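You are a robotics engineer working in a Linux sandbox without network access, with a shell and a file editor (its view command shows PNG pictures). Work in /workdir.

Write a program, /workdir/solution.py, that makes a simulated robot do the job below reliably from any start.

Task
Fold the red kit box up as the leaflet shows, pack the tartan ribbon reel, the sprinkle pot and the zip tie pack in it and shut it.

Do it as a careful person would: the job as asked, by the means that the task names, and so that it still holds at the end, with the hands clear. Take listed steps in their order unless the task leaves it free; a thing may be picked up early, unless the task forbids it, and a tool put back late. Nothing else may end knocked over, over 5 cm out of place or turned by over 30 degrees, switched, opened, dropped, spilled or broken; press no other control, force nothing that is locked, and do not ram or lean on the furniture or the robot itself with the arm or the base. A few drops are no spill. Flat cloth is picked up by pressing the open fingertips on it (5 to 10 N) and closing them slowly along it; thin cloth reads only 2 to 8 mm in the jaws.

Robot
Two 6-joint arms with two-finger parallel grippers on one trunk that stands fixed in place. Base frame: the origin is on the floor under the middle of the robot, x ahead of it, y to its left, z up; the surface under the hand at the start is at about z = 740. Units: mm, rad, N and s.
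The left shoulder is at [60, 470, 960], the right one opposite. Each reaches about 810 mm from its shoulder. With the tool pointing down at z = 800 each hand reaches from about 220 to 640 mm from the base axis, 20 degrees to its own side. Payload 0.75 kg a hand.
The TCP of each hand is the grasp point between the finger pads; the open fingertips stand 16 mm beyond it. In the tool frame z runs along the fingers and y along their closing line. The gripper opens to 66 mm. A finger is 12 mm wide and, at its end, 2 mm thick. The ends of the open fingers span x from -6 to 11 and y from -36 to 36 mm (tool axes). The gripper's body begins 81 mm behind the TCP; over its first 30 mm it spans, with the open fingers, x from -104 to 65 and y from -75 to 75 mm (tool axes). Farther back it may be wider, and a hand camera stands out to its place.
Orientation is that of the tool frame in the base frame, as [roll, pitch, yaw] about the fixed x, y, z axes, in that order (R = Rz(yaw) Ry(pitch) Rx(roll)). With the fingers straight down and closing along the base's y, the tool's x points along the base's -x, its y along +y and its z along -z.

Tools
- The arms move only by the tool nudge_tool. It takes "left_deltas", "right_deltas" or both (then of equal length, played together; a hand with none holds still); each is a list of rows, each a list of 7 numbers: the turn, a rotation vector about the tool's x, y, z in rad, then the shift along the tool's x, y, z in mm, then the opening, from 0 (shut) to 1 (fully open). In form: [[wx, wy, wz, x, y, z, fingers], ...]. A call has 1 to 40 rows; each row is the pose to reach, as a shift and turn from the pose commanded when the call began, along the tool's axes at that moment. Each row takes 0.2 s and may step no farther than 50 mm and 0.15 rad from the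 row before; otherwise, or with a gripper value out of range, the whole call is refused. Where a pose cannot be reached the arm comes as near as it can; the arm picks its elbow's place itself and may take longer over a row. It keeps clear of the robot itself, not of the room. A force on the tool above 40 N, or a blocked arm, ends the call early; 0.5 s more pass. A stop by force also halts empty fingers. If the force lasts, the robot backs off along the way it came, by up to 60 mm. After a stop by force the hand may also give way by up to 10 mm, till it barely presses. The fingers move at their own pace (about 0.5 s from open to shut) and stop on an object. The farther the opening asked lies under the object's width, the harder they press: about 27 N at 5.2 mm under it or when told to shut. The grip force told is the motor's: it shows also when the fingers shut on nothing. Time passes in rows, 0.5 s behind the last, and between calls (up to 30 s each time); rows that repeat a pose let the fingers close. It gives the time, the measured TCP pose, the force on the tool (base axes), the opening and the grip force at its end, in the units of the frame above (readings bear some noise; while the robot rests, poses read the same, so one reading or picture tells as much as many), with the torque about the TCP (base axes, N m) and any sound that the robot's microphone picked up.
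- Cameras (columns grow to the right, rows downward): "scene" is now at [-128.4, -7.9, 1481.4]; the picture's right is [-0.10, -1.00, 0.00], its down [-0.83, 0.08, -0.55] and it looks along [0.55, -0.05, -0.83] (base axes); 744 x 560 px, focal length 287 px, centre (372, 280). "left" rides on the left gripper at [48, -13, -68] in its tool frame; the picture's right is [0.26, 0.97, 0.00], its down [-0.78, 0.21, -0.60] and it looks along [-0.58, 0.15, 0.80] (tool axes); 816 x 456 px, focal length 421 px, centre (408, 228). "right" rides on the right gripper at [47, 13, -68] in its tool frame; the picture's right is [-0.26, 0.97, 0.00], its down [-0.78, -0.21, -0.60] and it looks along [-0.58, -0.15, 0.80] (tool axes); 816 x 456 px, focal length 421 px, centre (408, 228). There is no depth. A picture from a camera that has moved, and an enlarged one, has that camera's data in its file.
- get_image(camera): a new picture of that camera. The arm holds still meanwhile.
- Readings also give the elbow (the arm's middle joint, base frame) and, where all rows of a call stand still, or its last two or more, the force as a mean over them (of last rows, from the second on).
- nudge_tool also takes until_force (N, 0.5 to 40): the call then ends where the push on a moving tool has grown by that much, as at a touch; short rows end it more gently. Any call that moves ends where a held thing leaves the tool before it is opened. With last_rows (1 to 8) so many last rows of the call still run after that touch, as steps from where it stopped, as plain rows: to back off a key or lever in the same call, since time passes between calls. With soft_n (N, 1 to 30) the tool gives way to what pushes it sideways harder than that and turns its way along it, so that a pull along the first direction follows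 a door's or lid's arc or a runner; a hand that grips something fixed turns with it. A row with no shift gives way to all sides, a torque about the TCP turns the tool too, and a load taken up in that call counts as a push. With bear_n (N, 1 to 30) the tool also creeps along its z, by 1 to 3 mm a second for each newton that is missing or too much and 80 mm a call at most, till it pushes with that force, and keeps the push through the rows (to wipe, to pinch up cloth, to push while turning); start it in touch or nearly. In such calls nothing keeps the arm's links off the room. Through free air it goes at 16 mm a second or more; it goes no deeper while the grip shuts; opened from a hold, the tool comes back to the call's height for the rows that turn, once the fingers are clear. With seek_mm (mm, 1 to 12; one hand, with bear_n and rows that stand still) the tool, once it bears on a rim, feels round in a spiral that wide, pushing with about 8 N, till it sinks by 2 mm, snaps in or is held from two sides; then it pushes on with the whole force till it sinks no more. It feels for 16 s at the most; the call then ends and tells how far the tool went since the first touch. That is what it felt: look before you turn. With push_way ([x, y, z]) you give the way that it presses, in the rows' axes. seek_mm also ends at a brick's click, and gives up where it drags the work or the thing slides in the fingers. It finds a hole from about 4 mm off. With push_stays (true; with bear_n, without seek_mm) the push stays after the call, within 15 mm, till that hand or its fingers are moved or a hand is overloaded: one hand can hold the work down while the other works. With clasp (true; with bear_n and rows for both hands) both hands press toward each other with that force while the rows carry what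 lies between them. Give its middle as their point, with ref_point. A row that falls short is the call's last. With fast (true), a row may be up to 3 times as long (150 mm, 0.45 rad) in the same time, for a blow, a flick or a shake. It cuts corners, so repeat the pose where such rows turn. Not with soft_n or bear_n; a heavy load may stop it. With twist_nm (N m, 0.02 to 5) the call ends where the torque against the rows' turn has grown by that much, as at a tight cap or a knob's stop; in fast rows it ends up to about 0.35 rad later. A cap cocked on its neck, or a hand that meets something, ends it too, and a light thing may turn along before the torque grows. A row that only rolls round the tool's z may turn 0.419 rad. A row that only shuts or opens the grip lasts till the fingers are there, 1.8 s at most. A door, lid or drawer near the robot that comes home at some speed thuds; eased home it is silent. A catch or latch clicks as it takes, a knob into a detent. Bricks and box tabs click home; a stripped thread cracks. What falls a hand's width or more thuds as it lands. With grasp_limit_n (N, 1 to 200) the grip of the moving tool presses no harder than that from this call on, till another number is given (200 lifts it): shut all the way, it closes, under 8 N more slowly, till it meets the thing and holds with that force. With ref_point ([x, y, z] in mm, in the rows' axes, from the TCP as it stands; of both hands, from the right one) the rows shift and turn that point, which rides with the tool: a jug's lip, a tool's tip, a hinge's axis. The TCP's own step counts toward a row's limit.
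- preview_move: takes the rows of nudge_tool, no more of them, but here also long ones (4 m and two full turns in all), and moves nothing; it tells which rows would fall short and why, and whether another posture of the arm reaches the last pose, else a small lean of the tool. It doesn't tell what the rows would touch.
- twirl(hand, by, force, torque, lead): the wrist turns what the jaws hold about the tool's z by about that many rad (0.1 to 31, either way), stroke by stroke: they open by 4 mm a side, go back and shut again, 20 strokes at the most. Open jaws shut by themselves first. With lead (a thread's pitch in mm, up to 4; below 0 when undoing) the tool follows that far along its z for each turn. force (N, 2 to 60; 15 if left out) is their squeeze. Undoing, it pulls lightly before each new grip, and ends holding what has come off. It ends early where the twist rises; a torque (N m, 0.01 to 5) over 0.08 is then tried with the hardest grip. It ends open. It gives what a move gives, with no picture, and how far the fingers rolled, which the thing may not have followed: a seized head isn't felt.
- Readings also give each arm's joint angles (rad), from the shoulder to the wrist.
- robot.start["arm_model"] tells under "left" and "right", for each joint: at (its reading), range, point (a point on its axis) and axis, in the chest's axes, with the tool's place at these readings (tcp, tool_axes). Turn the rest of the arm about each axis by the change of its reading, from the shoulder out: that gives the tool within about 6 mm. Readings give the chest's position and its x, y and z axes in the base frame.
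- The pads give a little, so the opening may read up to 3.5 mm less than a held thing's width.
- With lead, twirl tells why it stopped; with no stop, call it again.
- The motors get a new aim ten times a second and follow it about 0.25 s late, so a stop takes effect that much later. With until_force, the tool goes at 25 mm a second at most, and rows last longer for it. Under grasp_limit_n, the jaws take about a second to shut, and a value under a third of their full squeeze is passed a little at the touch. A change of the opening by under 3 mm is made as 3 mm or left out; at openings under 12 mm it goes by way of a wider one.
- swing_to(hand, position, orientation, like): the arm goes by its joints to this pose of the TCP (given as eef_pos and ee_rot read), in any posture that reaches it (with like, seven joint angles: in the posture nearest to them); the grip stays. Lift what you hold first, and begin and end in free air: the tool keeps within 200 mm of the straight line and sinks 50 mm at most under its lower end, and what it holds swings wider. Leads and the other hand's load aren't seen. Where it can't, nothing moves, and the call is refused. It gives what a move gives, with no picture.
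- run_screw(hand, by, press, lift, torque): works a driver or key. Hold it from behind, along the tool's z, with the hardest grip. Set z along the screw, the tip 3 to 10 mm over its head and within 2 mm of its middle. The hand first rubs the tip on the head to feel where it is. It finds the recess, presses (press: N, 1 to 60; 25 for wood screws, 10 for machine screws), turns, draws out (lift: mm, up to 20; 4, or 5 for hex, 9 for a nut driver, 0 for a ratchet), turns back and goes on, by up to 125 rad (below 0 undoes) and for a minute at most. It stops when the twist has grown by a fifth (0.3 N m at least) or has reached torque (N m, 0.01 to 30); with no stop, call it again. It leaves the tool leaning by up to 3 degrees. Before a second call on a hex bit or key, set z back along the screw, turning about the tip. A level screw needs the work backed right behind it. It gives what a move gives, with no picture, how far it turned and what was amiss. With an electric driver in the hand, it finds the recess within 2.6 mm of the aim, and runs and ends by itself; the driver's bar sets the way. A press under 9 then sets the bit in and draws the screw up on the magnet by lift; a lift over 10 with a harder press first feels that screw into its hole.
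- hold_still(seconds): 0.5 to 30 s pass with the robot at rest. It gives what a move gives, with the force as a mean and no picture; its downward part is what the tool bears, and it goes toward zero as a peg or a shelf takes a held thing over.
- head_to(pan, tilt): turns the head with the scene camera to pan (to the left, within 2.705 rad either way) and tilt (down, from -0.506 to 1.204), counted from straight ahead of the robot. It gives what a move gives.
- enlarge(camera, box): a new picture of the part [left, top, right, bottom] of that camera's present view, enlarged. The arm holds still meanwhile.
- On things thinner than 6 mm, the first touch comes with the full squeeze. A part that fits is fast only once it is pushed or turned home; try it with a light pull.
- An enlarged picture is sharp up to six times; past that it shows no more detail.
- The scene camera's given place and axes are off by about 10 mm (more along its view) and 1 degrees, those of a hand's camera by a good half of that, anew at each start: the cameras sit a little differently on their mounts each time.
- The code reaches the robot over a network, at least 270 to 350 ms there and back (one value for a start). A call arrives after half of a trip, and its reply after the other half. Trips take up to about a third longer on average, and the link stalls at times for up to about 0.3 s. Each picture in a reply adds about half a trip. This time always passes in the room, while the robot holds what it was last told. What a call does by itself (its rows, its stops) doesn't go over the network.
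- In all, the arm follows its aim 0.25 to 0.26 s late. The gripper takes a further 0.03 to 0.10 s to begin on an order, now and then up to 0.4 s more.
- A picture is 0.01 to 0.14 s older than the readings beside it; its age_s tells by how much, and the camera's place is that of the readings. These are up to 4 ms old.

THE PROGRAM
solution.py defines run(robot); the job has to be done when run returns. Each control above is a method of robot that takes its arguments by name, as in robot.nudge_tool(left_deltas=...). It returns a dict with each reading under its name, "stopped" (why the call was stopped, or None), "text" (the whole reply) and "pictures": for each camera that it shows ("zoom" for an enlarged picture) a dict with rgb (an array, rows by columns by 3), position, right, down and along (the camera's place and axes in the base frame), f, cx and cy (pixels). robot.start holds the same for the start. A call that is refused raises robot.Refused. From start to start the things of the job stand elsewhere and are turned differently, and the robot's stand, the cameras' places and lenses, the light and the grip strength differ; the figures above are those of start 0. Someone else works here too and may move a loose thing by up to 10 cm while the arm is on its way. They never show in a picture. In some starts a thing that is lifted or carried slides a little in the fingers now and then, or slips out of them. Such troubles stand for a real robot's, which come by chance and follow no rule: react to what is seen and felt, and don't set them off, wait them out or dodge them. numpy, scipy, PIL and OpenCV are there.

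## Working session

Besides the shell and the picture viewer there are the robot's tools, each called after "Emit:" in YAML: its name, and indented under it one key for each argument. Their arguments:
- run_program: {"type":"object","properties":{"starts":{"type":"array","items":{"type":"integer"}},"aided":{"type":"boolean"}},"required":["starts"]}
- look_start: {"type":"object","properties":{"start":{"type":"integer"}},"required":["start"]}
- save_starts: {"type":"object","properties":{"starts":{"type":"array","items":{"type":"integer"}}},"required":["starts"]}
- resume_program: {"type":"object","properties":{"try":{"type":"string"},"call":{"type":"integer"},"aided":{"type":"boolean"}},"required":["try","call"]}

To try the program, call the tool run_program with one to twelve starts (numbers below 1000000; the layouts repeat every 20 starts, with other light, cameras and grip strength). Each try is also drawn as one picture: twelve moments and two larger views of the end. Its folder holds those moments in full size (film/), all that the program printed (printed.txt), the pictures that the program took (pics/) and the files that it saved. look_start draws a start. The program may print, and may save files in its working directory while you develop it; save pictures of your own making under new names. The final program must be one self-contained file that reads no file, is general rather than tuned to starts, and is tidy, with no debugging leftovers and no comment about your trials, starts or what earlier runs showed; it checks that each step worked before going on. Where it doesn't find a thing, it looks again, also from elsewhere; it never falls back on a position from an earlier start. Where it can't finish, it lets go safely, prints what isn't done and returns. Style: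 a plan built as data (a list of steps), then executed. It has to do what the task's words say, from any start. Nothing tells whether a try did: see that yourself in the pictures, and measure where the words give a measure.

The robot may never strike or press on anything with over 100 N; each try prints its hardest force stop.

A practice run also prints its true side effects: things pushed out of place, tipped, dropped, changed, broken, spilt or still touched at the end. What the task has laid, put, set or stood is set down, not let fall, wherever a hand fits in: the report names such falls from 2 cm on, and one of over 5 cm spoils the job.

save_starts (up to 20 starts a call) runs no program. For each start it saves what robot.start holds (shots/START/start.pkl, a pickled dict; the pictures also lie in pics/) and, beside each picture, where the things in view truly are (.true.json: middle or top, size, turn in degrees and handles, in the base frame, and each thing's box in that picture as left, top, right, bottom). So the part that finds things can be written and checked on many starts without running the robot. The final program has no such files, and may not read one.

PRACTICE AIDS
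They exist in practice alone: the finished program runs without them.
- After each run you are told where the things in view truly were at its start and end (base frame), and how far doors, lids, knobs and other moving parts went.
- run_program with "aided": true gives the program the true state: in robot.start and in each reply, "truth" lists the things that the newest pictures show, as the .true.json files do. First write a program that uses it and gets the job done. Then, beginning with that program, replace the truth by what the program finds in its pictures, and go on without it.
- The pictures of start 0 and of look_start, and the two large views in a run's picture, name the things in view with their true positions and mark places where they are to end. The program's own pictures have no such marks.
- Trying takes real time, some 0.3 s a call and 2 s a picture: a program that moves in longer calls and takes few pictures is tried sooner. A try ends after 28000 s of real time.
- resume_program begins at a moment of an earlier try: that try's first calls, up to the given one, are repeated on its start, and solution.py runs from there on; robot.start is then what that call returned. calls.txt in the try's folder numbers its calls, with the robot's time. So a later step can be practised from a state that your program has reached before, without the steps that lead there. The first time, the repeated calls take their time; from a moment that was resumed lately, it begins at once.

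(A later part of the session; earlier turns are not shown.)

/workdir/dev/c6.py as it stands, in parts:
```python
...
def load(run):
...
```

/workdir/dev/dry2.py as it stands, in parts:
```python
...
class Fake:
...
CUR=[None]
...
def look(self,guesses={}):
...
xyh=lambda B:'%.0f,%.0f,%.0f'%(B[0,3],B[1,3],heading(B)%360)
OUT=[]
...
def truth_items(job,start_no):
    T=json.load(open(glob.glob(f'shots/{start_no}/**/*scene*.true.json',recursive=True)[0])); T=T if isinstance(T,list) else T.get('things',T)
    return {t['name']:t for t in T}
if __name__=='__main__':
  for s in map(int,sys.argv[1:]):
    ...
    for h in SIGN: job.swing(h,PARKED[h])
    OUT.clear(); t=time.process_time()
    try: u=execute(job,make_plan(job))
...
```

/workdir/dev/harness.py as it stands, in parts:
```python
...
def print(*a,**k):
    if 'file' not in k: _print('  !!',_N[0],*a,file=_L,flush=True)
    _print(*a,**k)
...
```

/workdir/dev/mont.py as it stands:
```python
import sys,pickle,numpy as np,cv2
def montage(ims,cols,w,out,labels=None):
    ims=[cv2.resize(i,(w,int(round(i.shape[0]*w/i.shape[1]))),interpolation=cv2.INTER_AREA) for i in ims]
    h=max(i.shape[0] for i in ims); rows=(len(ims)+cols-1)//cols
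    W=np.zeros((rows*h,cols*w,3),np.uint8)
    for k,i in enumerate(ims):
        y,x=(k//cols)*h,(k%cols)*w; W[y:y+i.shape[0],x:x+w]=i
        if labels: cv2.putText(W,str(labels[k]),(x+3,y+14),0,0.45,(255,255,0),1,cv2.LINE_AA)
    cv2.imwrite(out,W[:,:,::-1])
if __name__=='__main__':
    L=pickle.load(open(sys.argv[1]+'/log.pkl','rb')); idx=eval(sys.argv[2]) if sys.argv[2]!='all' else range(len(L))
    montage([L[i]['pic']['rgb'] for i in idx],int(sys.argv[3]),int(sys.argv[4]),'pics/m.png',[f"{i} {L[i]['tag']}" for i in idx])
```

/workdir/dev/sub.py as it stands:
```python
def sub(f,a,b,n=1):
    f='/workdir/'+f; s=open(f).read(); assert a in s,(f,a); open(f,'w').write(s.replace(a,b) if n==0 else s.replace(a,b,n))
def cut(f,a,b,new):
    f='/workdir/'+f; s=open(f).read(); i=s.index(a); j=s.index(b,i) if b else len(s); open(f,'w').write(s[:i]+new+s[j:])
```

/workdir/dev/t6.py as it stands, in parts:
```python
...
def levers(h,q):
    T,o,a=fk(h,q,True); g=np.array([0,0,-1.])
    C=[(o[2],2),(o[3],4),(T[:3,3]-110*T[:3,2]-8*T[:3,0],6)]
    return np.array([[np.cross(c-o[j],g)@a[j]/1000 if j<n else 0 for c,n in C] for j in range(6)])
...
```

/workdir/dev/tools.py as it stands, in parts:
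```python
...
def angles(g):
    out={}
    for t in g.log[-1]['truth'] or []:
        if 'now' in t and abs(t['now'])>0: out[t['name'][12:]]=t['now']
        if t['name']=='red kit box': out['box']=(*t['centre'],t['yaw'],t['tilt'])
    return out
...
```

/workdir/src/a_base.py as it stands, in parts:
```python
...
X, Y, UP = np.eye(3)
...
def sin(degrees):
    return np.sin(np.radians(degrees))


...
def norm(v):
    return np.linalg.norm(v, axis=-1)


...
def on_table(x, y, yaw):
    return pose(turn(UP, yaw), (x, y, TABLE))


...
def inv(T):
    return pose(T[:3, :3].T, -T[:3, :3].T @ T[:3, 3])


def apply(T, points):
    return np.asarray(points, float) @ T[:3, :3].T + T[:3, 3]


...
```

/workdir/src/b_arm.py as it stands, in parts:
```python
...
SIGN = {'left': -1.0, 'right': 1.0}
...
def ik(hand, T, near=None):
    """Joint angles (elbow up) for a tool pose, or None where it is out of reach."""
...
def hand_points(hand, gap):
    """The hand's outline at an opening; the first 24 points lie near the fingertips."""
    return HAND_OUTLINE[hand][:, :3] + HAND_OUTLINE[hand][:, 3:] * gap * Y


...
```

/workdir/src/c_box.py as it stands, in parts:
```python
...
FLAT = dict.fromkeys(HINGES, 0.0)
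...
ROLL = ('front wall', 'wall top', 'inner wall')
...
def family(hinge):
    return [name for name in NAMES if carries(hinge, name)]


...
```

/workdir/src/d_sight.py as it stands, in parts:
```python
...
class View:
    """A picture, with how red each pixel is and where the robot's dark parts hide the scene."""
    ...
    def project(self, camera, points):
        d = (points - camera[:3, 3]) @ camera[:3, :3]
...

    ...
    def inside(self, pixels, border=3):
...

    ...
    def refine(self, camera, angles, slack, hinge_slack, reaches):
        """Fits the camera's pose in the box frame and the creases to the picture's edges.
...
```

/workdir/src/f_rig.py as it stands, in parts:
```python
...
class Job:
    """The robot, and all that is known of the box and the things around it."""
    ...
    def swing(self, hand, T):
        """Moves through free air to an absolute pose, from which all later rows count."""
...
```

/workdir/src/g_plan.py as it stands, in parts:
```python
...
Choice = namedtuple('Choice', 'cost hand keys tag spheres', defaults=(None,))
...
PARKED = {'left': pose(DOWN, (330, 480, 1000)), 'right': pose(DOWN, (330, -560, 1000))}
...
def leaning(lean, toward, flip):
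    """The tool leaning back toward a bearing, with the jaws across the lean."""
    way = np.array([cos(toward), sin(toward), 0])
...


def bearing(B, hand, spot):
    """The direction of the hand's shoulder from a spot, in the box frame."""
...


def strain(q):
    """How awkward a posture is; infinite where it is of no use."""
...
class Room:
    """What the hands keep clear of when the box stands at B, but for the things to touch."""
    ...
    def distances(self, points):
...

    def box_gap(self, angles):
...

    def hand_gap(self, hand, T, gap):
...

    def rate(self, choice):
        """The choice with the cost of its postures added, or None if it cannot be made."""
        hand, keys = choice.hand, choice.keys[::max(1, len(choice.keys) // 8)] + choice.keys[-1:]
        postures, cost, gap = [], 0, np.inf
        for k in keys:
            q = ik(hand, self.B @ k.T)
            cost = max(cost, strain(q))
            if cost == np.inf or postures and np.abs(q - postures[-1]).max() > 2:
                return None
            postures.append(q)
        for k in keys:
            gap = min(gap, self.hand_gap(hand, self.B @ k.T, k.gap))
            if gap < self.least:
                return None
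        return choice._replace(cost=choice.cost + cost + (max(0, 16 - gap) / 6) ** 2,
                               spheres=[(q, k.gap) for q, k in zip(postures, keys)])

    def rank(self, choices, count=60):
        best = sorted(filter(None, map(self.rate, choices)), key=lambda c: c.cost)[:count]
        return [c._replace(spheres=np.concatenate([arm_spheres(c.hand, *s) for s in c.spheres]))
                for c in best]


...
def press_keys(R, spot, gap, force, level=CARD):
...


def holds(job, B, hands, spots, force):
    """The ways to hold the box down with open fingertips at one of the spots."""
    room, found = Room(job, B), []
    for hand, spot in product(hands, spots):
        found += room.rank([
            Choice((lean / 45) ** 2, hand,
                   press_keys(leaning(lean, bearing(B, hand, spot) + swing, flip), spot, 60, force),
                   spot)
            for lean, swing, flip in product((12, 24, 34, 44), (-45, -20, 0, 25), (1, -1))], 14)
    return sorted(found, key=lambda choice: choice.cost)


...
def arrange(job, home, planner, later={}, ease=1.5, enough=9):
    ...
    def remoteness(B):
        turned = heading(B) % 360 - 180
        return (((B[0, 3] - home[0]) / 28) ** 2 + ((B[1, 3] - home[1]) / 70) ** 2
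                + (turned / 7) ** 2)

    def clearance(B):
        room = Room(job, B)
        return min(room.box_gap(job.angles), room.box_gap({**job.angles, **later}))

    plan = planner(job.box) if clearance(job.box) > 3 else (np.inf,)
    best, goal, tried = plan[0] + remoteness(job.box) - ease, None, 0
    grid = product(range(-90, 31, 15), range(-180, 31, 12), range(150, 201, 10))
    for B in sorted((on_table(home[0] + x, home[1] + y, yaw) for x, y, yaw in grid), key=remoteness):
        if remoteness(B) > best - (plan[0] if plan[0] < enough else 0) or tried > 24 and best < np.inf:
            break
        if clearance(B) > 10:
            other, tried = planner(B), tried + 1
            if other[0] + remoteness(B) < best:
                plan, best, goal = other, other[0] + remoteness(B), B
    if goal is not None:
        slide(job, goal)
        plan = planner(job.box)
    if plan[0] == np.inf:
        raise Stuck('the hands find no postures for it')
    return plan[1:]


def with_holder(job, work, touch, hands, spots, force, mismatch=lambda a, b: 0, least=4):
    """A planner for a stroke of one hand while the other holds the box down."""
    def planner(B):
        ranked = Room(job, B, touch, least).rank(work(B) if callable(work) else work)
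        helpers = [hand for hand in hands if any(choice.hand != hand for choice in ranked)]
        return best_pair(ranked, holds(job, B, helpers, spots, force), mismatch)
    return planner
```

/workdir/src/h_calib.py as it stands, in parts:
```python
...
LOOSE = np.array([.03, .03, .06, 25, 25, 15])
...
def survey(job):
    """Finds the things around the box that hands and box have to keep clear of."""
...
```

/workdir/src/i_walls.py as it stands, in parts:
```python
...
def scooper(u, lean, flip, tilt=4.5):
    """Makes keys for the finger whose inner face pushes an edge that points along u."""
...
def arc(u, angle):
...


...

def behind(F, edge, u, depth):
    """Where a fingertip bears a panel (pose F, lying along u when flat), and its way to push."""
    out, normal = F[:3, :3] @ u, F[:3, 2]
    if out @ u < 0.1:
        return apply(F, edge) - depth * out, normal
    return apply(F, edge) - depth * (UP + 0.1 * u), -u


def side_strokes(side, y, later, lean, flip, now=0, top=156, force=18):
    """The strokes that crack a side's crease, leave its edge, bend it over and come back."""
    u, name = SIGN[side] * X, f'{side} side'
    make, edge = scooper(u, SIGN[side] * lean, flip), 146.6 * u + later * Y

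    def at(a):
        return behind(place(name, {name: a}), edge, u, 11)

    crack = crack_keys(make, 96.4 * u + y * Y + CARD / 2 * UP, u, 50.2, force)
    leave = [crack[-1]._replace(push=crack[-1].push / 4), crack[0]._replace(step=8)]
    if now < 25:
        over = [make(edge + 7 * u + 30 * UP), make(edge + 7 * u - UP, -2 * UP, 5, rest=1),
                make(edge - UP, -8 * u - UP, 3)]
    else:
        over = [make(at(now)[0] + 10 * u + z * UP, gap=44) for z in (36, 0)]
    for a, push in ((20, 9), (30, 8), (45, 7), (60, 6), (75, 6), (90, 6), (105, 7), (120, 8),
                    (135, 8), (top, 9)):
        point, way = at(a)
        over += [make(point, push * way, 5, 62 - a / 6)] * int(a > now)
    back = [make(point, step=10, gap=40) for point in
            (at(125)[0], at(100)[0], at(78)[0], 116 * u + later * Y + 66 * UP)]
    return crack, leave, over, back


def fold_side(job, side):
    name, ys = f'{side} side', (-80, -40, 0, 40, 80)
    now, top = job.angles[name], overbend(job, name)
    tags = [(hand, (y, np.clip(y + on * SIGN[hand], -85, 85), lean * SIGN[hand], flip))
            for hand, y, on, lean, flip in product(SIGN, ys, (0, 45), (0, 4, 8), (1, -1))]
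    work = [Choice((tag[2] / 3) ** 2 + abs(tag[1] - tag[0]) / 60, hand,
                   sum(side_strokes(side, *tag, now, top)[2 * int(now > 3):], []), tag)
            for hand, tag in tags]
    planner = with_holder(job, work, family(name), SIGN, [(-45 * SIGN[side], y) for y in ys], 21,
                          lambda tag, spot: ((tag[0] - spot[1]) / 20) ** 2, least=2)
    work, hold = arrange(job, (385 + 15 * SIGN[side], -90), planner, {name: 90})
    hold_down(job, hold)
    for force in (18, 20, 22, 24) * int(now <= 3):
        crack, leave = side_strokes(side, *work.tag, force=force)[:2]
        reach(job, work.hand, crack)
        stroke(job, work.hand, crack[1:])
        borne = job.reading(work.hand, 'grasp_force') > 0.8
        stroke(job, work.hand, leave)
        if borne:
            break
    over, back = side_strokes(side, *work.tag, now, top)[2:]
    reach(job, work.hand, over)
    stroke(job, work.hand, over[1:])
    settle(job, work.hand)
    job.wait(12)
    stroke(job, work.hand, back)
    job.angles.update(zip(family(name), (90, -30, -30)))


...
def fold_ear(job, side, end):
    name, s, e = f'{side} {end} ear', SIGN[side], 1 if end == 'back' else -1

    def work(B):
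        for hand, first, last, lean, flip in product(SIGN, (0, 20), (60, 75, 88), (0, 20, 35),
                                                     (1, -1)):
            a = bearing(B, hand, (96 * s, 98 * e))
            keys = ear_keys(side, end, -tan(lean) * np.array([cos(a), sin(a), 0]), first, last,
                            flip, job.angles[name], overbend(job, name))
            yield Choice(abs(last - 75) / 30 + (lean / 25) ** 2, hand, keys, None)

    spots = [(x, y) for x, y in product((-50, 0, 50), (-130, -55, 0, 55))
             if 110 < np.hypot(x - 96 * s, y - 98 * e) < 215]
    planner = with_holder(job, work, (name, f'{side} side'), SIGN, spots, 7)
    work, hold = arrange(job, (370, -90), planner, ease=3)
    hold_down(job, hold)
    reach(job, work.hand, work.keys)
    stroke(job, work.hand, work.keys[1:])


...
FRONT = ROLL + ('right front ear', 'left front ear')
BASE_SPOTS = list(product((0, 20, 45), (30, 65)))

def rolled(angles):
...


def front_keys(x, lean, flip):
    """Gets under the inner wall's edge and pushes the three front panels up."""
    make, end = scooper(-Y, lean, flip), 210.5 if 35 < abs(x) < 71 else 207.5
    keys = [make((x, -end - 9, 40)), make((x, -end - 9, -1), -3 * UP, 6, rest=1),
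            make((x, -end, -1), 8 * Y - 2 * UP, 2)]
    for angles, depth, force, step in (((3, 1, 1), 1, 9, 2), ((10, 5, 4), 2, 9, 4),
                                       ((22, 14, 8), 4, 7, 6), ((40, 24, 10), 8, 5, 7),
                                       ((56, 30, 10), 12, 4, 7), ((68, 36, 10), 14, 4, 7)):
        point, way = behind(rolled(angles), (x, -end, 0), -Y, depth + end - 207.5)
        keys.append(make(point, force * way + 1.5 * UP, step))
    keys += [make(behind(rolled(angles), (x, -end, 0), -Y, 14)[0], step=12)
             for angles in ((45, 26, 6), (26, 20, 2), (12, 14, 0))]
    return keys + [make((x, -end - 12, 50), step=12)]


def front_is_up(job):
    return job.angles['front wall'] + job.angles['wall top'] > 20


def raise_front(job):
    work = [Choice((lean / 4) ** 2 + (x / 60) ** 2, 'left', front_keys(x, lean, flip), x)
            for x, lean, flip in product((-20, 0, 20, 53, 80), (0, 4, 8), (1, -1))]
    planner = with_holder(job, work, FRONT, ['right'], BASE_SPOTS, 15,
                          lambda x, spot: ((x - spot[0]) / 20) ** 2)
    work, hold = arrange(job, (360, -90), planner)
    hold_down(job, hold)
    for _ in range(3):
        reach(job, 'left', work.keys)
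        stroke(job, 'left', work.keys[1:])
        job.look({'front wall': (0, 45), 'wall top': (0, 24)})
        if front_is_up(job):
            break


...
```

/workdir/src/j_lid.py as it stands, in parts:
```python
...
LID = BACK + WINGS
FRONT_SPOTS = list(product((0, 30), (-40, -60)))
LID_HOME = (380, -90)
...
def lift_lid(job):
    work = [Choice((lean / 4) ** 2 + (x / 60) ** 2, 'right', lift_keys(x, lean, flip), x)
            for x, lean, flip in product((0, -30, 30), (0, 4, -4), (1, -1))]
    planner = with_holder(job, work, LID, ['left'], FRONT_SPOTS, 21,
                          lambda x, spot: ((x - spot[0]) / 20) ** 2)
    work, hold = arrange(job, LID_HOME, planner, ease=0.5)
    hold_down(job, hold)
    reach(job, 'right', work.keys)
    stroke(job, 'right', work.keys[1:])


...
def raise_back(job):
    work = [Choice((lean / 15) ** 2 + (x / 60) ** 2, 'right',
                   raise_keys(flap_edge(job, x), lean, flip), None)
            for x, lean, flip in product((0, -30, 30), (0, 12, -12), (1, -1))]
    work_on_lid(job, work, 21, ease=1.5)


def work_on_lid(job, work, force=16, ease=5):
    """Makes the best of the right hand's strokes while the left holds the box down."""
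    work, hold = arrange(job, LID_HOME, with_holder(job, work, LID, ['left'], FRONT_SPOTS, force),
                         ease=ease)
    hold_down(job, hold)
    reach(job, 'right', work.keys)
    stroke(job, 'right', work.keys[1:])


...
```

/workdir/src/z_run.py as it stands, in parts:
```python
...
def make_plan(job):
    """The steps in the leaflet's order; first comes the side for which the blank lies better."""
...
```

```bash
cd /workdir; python3 - <<'EOF'
exec(open('/workdir/dev/sub.py').read())
cut('src/i_walls.py','def behind(','def side_strokes','''def behind(F, edge, u, depth, tilt=4.5):
    """Where a fingertip bears a panel (pose F, lying along u when flat), and its way to push."""
    out, normal = F[:3, :3] @ u, F[:3, 2]
    if out @ u < sin(tilt + 1):
        return apply(F, edge) - depth * out, normal
    return apply(F, edge) - depth * arc(u, 89 - tilt), arc(u, 184.5 - tilt)


''')
cut('src/i_walls.py','def front_keys(','def front_is_up','''def front_keys(x, lean, flip, tilt):
    """Gets under the inner wall's edge and pushes the front panels up, tilting on the way."""
    end = 210.5 if 35 < abs(x) < 71 else 207.5

    def at(angles, depth, force, step):
        tilted = np.interp(sum(angles), (19, 74), (4.5, tilt))
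        point, way = behind(rolled(angles), (x, -end, 0), -Y, depth + end - 207.5, tilted)
        return scooper(-Y, lean, flip, tilted)(point, force * way + min(force, 1.5) * UP, step)

    make = scooper(-Y, lean, flip)
    keys = [make((x, -end - 9, 40)), make((x, -end - 9, -1), -3 * UP, 6, rest=1),
            make((x, -end, -1), 8 * Y - 2 * UP, 2)]
    keys += [at(*stage) for stage in (
        ((3, 1, 1), 1, 9, 2), ((10, 5, 4), 2, 9, 4), ((22, 14, 8), 4, 7, 6), ((40, 24, 10), 8, 5, 7),
        ((56, 30, 10), 12, 4, 7), ((68, 36, 10), 14, 4, 7),
        ((45, 26, 6), 14, 0, 12), ((26, 20, 2), 14, 0, 12), ((12, 14, 0), 14, 0, 12))]
    return keys + [make((x, -end - 12, 50), step=12)]


''')
sub('src/i_walls.py','''    work = [Choice((lean / 4) ** 2 + (x / 60) ** 2, 'left', front_keys(x, lean, flip), x)
            for x, lean, flip in product((-20, 0, 20, 53, 80), (0, 4, 8), (1, -1))]''','''    work = [Choice((lean / 4) ** 2 + (x / 60) ** 2 + tilt / 30, 'left',
                   front_keys(x, lean, flip, tilt), x)
            for x, lean, flip, tilt in product((-20, 0, 20, 53), (0, 4, 8), (1, -1), (4.5, 22, 38))]''')
EOF
cat > dev/expl.py <<'EOF'
import sys; argv=sys.argv; exec(open('/workdir/dev/dry2.py').read().split("if __name__")[0])
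# expl.py layout 'stage' x,y,yaw ...
s=int(argv[1]); stage=argv[2]
st=pickle.load(open(f'shots/{s}/start.pkl','rb')); robot=Fake(st); job=Job(robot); d=truth_items(job,s); b=d['red kit box']
job.box=on_table(*b['centre'][:2],b['yaw']); job.calibrated=True; job.overview=lambda:job.scene; survey(job)
print({n:xyh(t.pose) for n,t in job.things.items()})
steps=make_plan(job)
for step in steps:
    if stage in step.text: break
    CUR[0]=step.text
    if 'side' in step.text: job.angles.update(zip(family(list(step.creases)[0]),(90,-30,-30)))
    if 'roll' in step.text: job.angles.update(zip(ROLL,(90,82,98)))
    job.look(step.creases)
_bp=best_pair
def best_pair(a,b,*r):
    o=_bp(a,b,*r); print('   work',len(a),['%s%.1f %s'%(c.hand[0],c.cost,c.tag) for c in a[:2]],'hold',len(b),['%s%.1f %s'%(c.hand[0],c.cost,c.tag) for c in b[:2]],'pair %.1f'%o[0],o[1] and (o[1].tag,o[2].tag)); return o
def arrange(job,home,planner,later={},**k):
    for p in argv[3:]:
        B=on_table(*eval(p)); room=Room(job,B); print(p,'clear %.0f %.0f'%(room.box_gap(job.angles),room.box_gap({**job.angles,**later})),end=''); planner(B)
    sys.exit()
step.act(job)
EOF
python3 dev/expl.py 19 "left back ear" 355,-234,180 340,-234,180 370,-234,190 340,-246,190 340,-246,170 320,-234,180; python3 dev/expl.py 19 "raise the front" 355,-234,180 340,-234,180 370,-234,190 340,-246,190 340,-246,170 320,-234,180; python3 dev/expl.py 4 "right side" 385,-130,180 370,-130,180 370,-170,180 385,-170,180 370,-170,190 385,-190,190 355,-170,200 370,-150,170
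```

```text
{'platform': '0,0,0', 'leaflet': '600,-278,0', 'tray': '449,77,2', 'items': '449,77,2'}
355,-234,180 clear 15 15   work 0 [] hold 0 [] pair inf None
340,-234,180 clear 18 18   work 0 [] hold 0 [] pair inf None
370,-234,190 clear 11 11   work 4 ['r2.1 None', 'r2.1 None'] hold 0 [] pair inf None
340,-246,190 clear 13 13   work 0 [] hold 0 [] pair inf None
340,-246,170 clear 14 14   work 0 [] hold 0 [] pair inf None
320,-234,180 clear 17 17   work 0 [] hold 0 [] pair inf None
{'platform': '0,0,0', 'leaflet': '600,-278,0', 'tray': '449,77,2', 'items': '449,77,2'}
355,-234,180 clear 15 15   work 0 [] hold 0 [] pair inf None
340,-234,180 clear 18 18   work 10 ['l2.7 53', 'l2.9 53'] hold 35 ['r0.5 (0, 30)', 'r0.5 (0, 30)'] pair 7.3 (53, (20, 30))
370,-234,190 clear 11 11   work 15 ['l3.2 53', 'l3.8 53'] hold 43 ['r0.2 (0, 30)', 'r0.2 (0, 30)'] pair 6.9 (20, (20, 65))
340,-246,190 clear 21 21   work 21 ['l3.3 53', 'l3.5 20'] hold 36 ['r0.5 (0, 30)', 'r0.5 (0, 30)'] pair 5.4 (20, (20, 65))
340,-246,170 clear 19 19   work 7 ['l8.2 53', 'l8.2 53'] hold 28 ['r0.6 (0, 30)', 'r0.7 (0, 30)'] pair 11.5 (20, (0, 65))
320,-234,180 clear 17 17   work 12 ['l2.3 53', 'l2.9 53'] hold 27 ['r0.7 (0, 30)', 'r0.7 (0, 30)'] pair 7.5 (20, (0, 65))
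{'platform': '0,0,0', 'leaflet': '504,-244,7', 'tray': '402,174,5', 'items': '402,174,5'}
385,-130,180 clear -4 -4   work 60 ['r0.6 (-80, np.float64(-80.0), 0.0, 1)', 'r0.6 (-40, np.float64(-40.0), 0.0, 1)'] hold 87 ['r0.1 (-45.0, -40)', 'r0.1 (-45.0, -40)'] pair 10.6 ((-40, np.float64(5.0), 0.0, -1), (-45.0, -80))
370,-130,180 clear 6 6   work 0 [] hold 0 [] pair inf None
370,-170,180 clear -2 -2   work 0 [] hold 0 [] pair inf None
385,-170,180 clear -13 -13   work 60 ['r0.6 (-80, np.float64(-80.0), 0.0, 1)', 'r0.6 (-40, np.float64(-40.0), 0.0, 1)'] hold 8 ['l1.8 (-45.0, -80)', 'l2.0 (-45.0, -80)'] pair 9.2 ((-80, np.float64(-35.0), 0.0, 1), (-45.0, -80))
370,-170,190 clear -11 -11   work 20 ['r2.0 (80, np.float64(80.0), 0.0, -1)', 'r2.1 (80, np.float64(85.0), 0.0, -1)'] hold 10 ['l1.1 (-45.0, -80)', 'l1.1 (-45.0, -80)'] pair 26.5 ((40, np.float64(85.0), 0.0, -1), (-45.0, -40))
385,-190,190 clear -16 -16   work 48 ['r0.4 (40, np.float64(40.0), 0.0, 1)', 'r0.4 (40, np.float64(40.0), 0.0, -1)'] hold 5 ['l2.0 (-45.0, -80)', 'l2.7 (-45.0, -80)'] pair 17.5 ((-40, np.float64(5.0), 0.0, -1), (-45.0, -80))
355,-170,200 clear -23 -23   work 12 ['r1.3 (80, np.float64(80.0), 0.0, -1)', 'r1.4 (80, np.float64(85.0), 0.0, -1)'] hold 10 ['l0.7 (-45.0, -80)', 'l0.9 (-45.0, -80)'] pair 39.3 ((80, np.float64(80.0), 0.0, -1), (-45.0, -40))
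370,-150,170 clear -15 -15   work 22 ['r1.3 (-80, np.float64(-80.0), 0.0, 1)', 'r3.1 (-80, np.float64(-80.0), 4.0, 1)'] hold 85 ['r0.1 (-45.0, -80)', 'r0.1 (-45.0, -80)'] pair 18.3 ((-40, np.float64(-40.0), 4.0, 1), (-45.0, -80))
```

```bash
cd /workdir; python3 - <<'EOF'
exec(open('/workdir/dev/sub.py').read())
sub('dev/dry2.py',"if __name__=='__main__':",'''def setup(s):
    st=pickle.load(open(f'shots/{s}/start.pkl','rb')); robot=Fake(st); job=Job(robot); d=truth_items(job,s); b=d['red kit box']
    job.box=on_table(*b['centre'][:2],b['yaw']); job.calibrated=True; job.overview=lambda:job.scene; v=job.scene
    f=v.refine(inv(job.box)@v.camera,FLAT,LOOSE,0,(14,8,4,3,2)); job.scene.camera=job.box@f.camera; job.truth=d; survey(job)
    for h in SIGN: job.swing(h,PARKED[h])
    return job,robot,b
if __name__=='__main__':''')
cut('dev/dry2.py',"    st=pickle.load(open(f'shots/{s}/start.pkl','rb')); robot=Fake(st); job=Job(robot); d=truth_items(job,s); b=d['red kit box']\n    job.box=on_table(*b['centre'][:2],b['yaw']); job.calibrated=True; job.overview=lambda:job.scene; survey","    OUT.clear()","    job,robot,b=setup(s)\n")
cut('dev/expl.py',"st=pickle","print({n","job,robot,b=setup(s)\n")
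sub('dev/expl.py',"def arrange(","""_rate=Room.rate
def rate(self,c):
    r=_rate(self,c)
    if os.environ.get('WHY') and r is None and len(c.keys)>3:
        Q=[ik(c.hand,self.B@k.T) for k in c.keys]
        if all(q is not None for q in Q):
            g=[(self.distances(apply(self.B@k.T,hand_points(c.hand,k.gap)))) for k in c.keys]; g=np.array(g)
            print('      ',c.hand,c.tag,'q',np.min(Q,0),np.max(Q,0),'gap %.0f'%g.min(),np.unravel_index(g.argmin(),g.shape),'table %.0f'%min(apply(self.B@k.T,hand_points(c.hand,k.gap))[24:,2].min()-740 for k in c.keys))
    return r
Room.rate=rate
def arrange(""")
EOF
WHY=1 python3 dev/expl.py 19 "left back ear" 355,-234,180 | head -24;  python3 dev/expl.py 4 "right side" 385,-130,180 380,-120,180 375,-130,185 385,-110,180
```

```text
{'platform': '0,0,0', 'leaflet': '619,-277,0', 'tray': '460,72,0', 'items': '460,72,0'}
355,-234,180 clear 15 15       right None q [0.2  0.29 1.69 0.04 0.17 1.73] [0.49 0.59 2.22 0.65 1.1  2.95] gap 27 (np.int64(12), np.int64(4)) table 31
       right None q [ 0.18  0.31  1.68  0.04  0.05 -2.21] [ 0.49  0.6   2.28  2.18  1.1  -1.16] gap 49 (np.int64(12), np.int64(4)) table 29
       right None q [ 0.09  0.18  1.72 -0.44  0.04 -2.73] [0.55 0.58 2.39 1.82 1.07 1.98] gap 10 (np.int64(13), np.int64(4)) table 27
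       right None q [ 0.09  0.2   1.71 -2.15  0.07 -2.85] [0.54 0.58 2.4  2.82 1.07 2.16] gap 36 (np.int64(9), np.int64(4)) table 29
       right None q [-0.01  0.17  1.74 -2.96  0.3  -0.43] [0.58 0.58 2.53 3.08 1.05 1.54] gap -1 (np.int64(9), np.int64(6)) table 9
       right None q [-0.01  0.18  1.74 -2.87  0.28 -2.94] [0.58 0.58 2.53 3.04 1.05 3.06] gap 20 (np.int64(14), np.int64(6)) table 16
       right None q [ 0.21  0.29  1.69  0.04  0.21 -3.05] [0.49 0.59 2.17 0.51 1.1  2.84] gap 34 (np.int64(12), np.int64(4)) table 32
       right None q [ 0.2   0.31  1.68  0.04  0.04 -1.41] [ 0.49  0.6   2.25  1.13  1.1  -0.72] gap 59 (np.int64(12), np.int64(4)) table 30
       right None q [ 0.1   0.17  1.72 -0.37  0.08 -3.1 ] [0.55 0.58 2.37 1.48 1.07 1.81] gap 16 (np.int64(14), np.int64(6)) table 29
       right None q [ 0.09  0.19  1.71 -1.44  0.02 -1.94] [0.54 0.58 2.37 1.75 1.07 1.69] gap 38 (np.int64(14), np.int64(4)) table 30
       right None q [-0.    0.16  1.74 -3.1   0.27 -0.29] [0.58 0.58 2.51 2.4  1.05 1.54] gap -1 (np.int64(14), np.int64(6)) table 15
       right None q [-0.    0.17  1.74 -3.1   0.26 -2.87] [0.58 0.58 2.51 2.94 1.05 3.13] gap 18 (np.int64(14), np.int64(4)) table 22
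       right None q [ 0.22  0.3   1.69  0.04  0.26 -3.12] [0.49 0.59 2.13 0.43 1.1  2.93] gap 44 (np.int64(12), np.int64(4)) table 33
       right None q [ 0.22  0.31  1.68  0.04  0.1  -1.41] [ 0.48  0.6   2.21  0.63  1.1  -0.01] gap 73 (np.int64(12), np.int64(4)) table 32
       right None q [ 0.1   0.17  1.72 -0.34  0.06 -2.66] [0.54 0.58 2.35 1.15 1.07 2.39] gap 14 (np.int64(14), np.int64(4)) table 29
       right None q [ 0.1   0.18  1.71 -0.67  0.08 -1.67] [0.53 0.58 2.35 1.44 1.07 1.12] gap 43 (np.int64(14), np.int64(4)) table 30
       right None q [ 0.    0.16  1.74 -2.98  0.26 -0.16] [0.58 0.58 2.51 2.46 1.05 1.54] gap -1 (np.int64(8), np.int64(6)) table 20
       right None q [ 0.    0.16  1.74 -2.93  0.24 -3.14] [0.57 0.58 2.5  3.09 1.05 3.09] gap 23 (np.int64(8), np.int64(4)) table 26
       right None q [0.23 0.29 1.54 0.07 0.17 2.1 ] [0.49 0.67 2.22 0.65 1.28 2.95] gap 27 (np.int64(12), np.int64(4)) table 31
       right None q [ 0.22  0.31  1.58  0.06  0.05 -2.21] [ 0.49  0.65  2.28  2.18  1.22 -0.91] gap 49 (np.int64(12), np.int64(4)) table 29
       right None q [ 0.13  0.17  1.57 -0.44  0.04 -2.73] [0.55 0.66 2.38 1.73 1.25 2.26] gap 10 (np.int64(13), np.int64(4)) table 29
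       right None q [ 0.14  0.18  1.61 -2.15  0.07 -2.85] [0.54 0.64 2.39 2.82 1.19 2.16] gap 36 (np.int64(13), np.int64(4)) table 30
       right None q [ 0.03  0.16  1.6  -2.92  0.3  -0.43] [0.58 0.65 2.52 3.14 1.23 1.93] gap 0 (np.int64(9), np.int64(6)) table 12
{'platform': '0,0,0', 'leaflet': '526,-238,9', 'tray': '416,178,6', 'items': '416,178,6'}
385,-130,180 clear 7 7   work 60 ['r0.6 (-80, np.float64(-80.0), 0.0, 1)', 'r0.6 (-40, np.float64(-40.0), 0.0, 1)'] hold 87 ['r0.1 (-45.0, -40)', 'r0.1 (-45.0, -40)'] pair 10.6 ((-40, np.float64(5.0), 0.0, -1), (-45.0, -80))
380,-120,180 clear 0 0   work 60 ['r2.6 (-80, np.float64(-80.0), 0.0, 1)', 'r2.6 (-40, np.float64(-40.0), 0.0, 1)'] hold 89 ['r0.1 (-45.0, -40)', 'r0.1 (-45.0, -40)'] pair 12.6 ((-40, np.float64(5.0), 0.0, -1), (-45.0, -80))
375,-130,185 clear 10 10   work 24 ['r2.4 (80, np.float64(80.0), 0.0, -1)', 'r2.5 (80, np.float64(85.0), 0.0, -1)'] hold 13 ['l0.6 (-45.0, -80)', 'l0.7 (-45.0, -80)'] pair 15.4 ((40, np.float64(85.0), 0.0, -1), (-45.0, 0))
385,-110,180 clear 0 0   work 60 ['r0.6 (-80, np.float64(-80.0), 0.0, 1)', 'r0.6 (-40, np.float64(-40.0), 0.0, 1)'] hold 92 ['r0.1 (-45.0, -40)', 'r0.1 (-45.0, -40)'] pair 10.5 ((-40, np.float64(5.0), 0.0, -1), (-45.0, -80))
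```

```bash
cd /workdir; python3 - <<'EOF'
exec(open('/workdir/dev/sub.py').read())
cut('src/g_plan.py','''    def rate(self, choice):''','''    def rank(''','''    def rate(self, choice):
        """The choice with the cost of its postures added, or None if it cannot be made."""
        postures, cost, gap = [], 0, np.inf
        for k in choice.keys:
            q = ik(choice.hand, self.B @ k.T)
            cost = max(cost, strain(q))
            if cost == np.inf or postures and np.abs(q - postures[-1]).max() > 1.5:
                return None
            postures.append(q)
        some = [*zip(postures, choice.keys)][::-max(1, len(postures) // 8)]
        for _, k in some + [(None, choice.keys[0])]:
            gap = min(gap, self.hand_gap(choice.hand, self.B @ k.T, k.gap))
            if gap < self.least:
                return None
        return choice._replace(cost=choice.cost + cost + (max(0, 16 - gap) / 6) ** 2,
                               spheres=[(q, k.gap) for q, k in some])

''')
sub('src/g_plan.py','''def holds(job, B, hands, spots, force):
    """The ways to hold the box down with open fingertips at one of the spots."""
    room, found = Room(job, B), []
    for hand, spot in product(hands, spots):
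        found += room.rank([
            Choice((lean / 45) ** 2, hand,
                   press_keys(leaning(lean, bearing(B, hand, spot) + swing, flip), spot, 60, force),
                   spot)
''','''def holds(job, B, hands, spots):
    """The ways to hold the box down with open fingertips at one of the spots (x, y, force)."""
    room, found = Room(job, B), []
    for hand, (*spot, force) in product(hands, spots):
        found += room.rank([
            Choice((lean / 45) ** 2 + force / 3, hand,
                   press_keys(leaning(lean, bearing(B, hand, spot) + swing, flip), spot, 60, force),
                   spot)
''')
sub('src/g_plan.py',"def with_holder(job, work, touch, hands, spots, force, mismatch","def with_holder(job, work, touch, hands, spots, mismatch")
sub('src/g_plan.py',"holds(job, B, helpers, spots, force)","holds(job, B, helpers, spots)")
sub('src/g_plan.py',"(lean / 45) ** 2 + force / 3, hand","(lean / 45) ** 2 + (force - lightest) / 3, hand")
sub('src/g_plan.py',"    room, found = Room(job, B), []\n    for hand, (*spot","    room, found, lightest = Room(job, B), [], min(spot[2] for spot in spots)\n    for hand, (*spot")
sub('src/g_plan.py','''        if clearance(B) > 10:
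            other, tried = planner(B), tried + 1
            if other[0] + remoteness(B) < best:
                plan, best, goal = other, other[0] + remoteness(B), B
''','''        if clearance(B) > 5:
            other, tried = planner(B), tried + 1
            cost = other[0] + remoteness(B) + max(0, 14 - clearance(B)) / 3
            if cost < best:
                plan, best, goal = other, cost, B
''')
sub('src/g_plan.py',"if clearance(job.box) > 3 else","if clearance(job.box) > 1 else")
sub('src/i_walls.py',"SIGN, [(-45 * SIGN[side], y) for y in ys], 21,","SIGN, [(-45 * SIGN[side], y, 21) for y in ys],")
cut('src/i_walls.py',"    spots = [(x, y) for x, y in product((-50","    work, hold = arrange(job, (370","""    levers = {(x, y): np.hypot(x - 96 * s, y - 98 * e)
              for x, y in product((-50, 0, 50), (-130, -55, 0, 55))}
    spots = [(*spot, max(7, lever / 10 - 12)) for spot, lever in levers.items() if lever > 110]
    planner = with_holder(job, work, (name, f'{side} side'), SIGN, spots)
""")
sub('src/i_walls.py',"BASE_SPOTS = list(product((0, 20, 45), (30, 65)))","BASE_SPOTS = list(product((0, 20, 45), (30, 65), [15]))")
sub('src/i_walls.py',"BASE_SPOTS, 15","BASE_SPOTS",0)
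sub('src/j_lid.py',"FRONT_SPOTS = list(product((0, 30), (-40, -60)))","FRONT_SPOTS = list(product((0, 30), (-40, -60), [19]))")
sub('src/j_lid.py',"FRONT_SPOTS, 21,","FRONT_SPOTS,")
sub('src/j_lid.py',"work_on_lid(job, work, 21, ease=1.5)","work_on_lid(job, work, ease=1.5)")
sub('src/j_lid.py',"force=16, ease=5","ease=5")
sub('src/j_lid.py',"""FRONT_SPOTS, force),
                         ease=ease)""","""FRONT_SPOTS), ease=ease)""")
EOF
(timeout 550 python3 dev/dry2.py 1 8 4 3 > /tmp/d1.txt 2>&1 &) ; timeout 550 python3 dev/dry2.py 12 19 17 6 > /tmp/d2.txt 2>&1; sleep 15; cat /tmp/d1.txt /tmp/d2.txt
```

```text
Trying to roll the inner wall down: the hands find no place from which to slide the box.
1 410,-230,165  rs:->400,-174,180r3 ls:->355,-186,180r3 lbe:->385,-174,190r4 lfe:l6 rbe:r3 rfe:->370,-174,180l5 rfw:->360,-186,180l3 riwd:->345,-102,190 | t 360 calls 92 looks 32 cpu 13 FAIL
Trying to roll the inner wall down: the hands find no place from which to slide the box.
8 327,-245,183  ls:->370,-234,180r3 rs:->385,-222,190r11[5s] rbe:r4 rfe:->370,-234,180l9 lbe:->400,-234,180r7 lfe:->370,-234,170r7[7s] rfw:->375,-234,180l9 riwd:->330,-174,150 | t 340 calls 97 looks 34 cpu 23 FAIL
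4 290,-155,166  ls:->340,-150,180r3 rs:->385,-138,180r9[5s] rbe:r2 rfe:l1 lbe:r4 lfe:->340,-150,180l7 rfw:l2 riwd:->360,-102,180l5 cth:l1 llot:->380,-90,180r2 rbw:r4 rw:r2 lw:r3 f:r2 sl:r1 | t 685 calls 167 looks 53 cpu 14 
3 358,-177,163  ls:->370,-162,180r3 rs:->400,-174,180r5 rbe:r3 rfe:->370,-162,180l2 lbe:->400,-162,180r5 lfe:->340,-174,180l7 rfw:l2 riwd:->330,-126,180l6 cth:l1 llot:->380,-90,180r2 rbw:r4 rw:r2 lw:r3 f:r2 sl:r1 | t 701 calls 179 looks 57 cpu 15 
Trying to roll the inner wall down: the hands find no place from which to slide the box.
12 331,-275,170  ls:->370,-222,180r3 rs:->385,-210,180r9[6s] rbe:r4 rfe:l5 lbe:->400,-222,180r7 lfe:->370,-222,170r6[8s] rfw:->360,-222,180l5 riwd:->330,-126,180 | t 338 calls 92 looks 32 cpu 21 FAIL
Trying to roll the inner wall down: the hands find no place from which to slide the box.
19 439,-287,179  rs:->370,-234,190r12[7s] ls:->355,-234,190r7[7s] lbe:r5 lfe:->355,-234,170r5[7s] rbe:->370,-234,180r6 rfe:l10 rfw:->345,-234,180l4 riwd:->315,-138,170 | t 369 calls 94 looks 32 cpu 29 FAIL
17 292,-130,151  ls:->355,-138,180r3 rs:->400,-162,190r7[7s] rbe:->370,-126,180r2 rfe:l1 lbe:r4 lfe:->340,-126,180l6 rfw:l4 riwd:->360,-90,180l3 cth:l0 llot:r1 rbw:r3 rw:r1 lw:r2 f:r1 sl:r2 | t 698 calls 167 looks 53 cpu 18 
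6 360,-143,159  ls:->370,-138,180r3 rs:->400,-162,180r5 rbe:r3 rfe:l4 lbe:r5 lfe:->340,-150,180l7 rfw:l1 riwd:->360,-90,180l6 cth:l0 llot:r1 rbw:r3 rw:r1 lw:r2 f:r1 sl:r2 | t 661 calls 160 looks 51 cpu 13 
```

```bash
cd /workdir; python3 - <<'EOF'
exec(open('/workdir/dev/ld.py').read())
S=[s for r in('14','19') for s in pickle.load(open(f'runs/064_start{r}/shots.pkl','rb')) if s['cam']!='scene']
ims=[]
for s in S:
    T={t['name']:t for t in s['truth']}; im=cv2.imdecode(np.frombuffer(s['png'],np.uint8),1); v=View({**s['pic'],'rgb':im})
    for n in('tartan ribbon reel','sprinkle pot','zip tie pack'):
        if n in T:
            u=v.project(v.camera,np.array(T[n]['centre'])); r=int(421*70/norm(v.camera[:3,3]-T[n]['centre']))
            if v.inside(u,25): ims.append((n,cv2.resize(cv2.getRectSubPix(im,(2*r,2*r),tuple(u)),(260,260))))
print([(t['name'],{k:v for k,v in t.items() if k not in('name','box')}) for t in S[0]['truth'] if 'kit' not in t['name']])
montage([i for n,i in sorted(ims,key=lambda a:a[0])][:18],6,260,'pics/m.png')
EOF
```

```text
[('tartan ribbon reel', {'centre': [309.0, 228.0, 756.0], 'size': [56.0, 56.0, 25.0], 'yaw': -92.0, 'tilt': 0, 'foot_top_z': [744.0, 769.0]}), ('sprinkle pot', {'centre': [394.0, 225.0, 757.0], 'size': [50.0, 50.0, 26.0], 'yaw': -92.0, 'tilt': 0, 'foot_top_z': [744.0, 770.0]}), ('zip tie pack', {'centre': [479.0, 222.0, 754.0], 'size': [110.0, 36.0, 20.0], 'yaw': -92.0, 'tilt': 0, 'foot_top_z': [744.0, 764.0]}), ('trims tray', {'centre': [399.0, 225.0, 746.0], 'size': [160.0, 280.0, 12.0], 'yaw': -92.0, 'tilt': 0, 'foot_top_z': [740.0, 752.0]})]
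```

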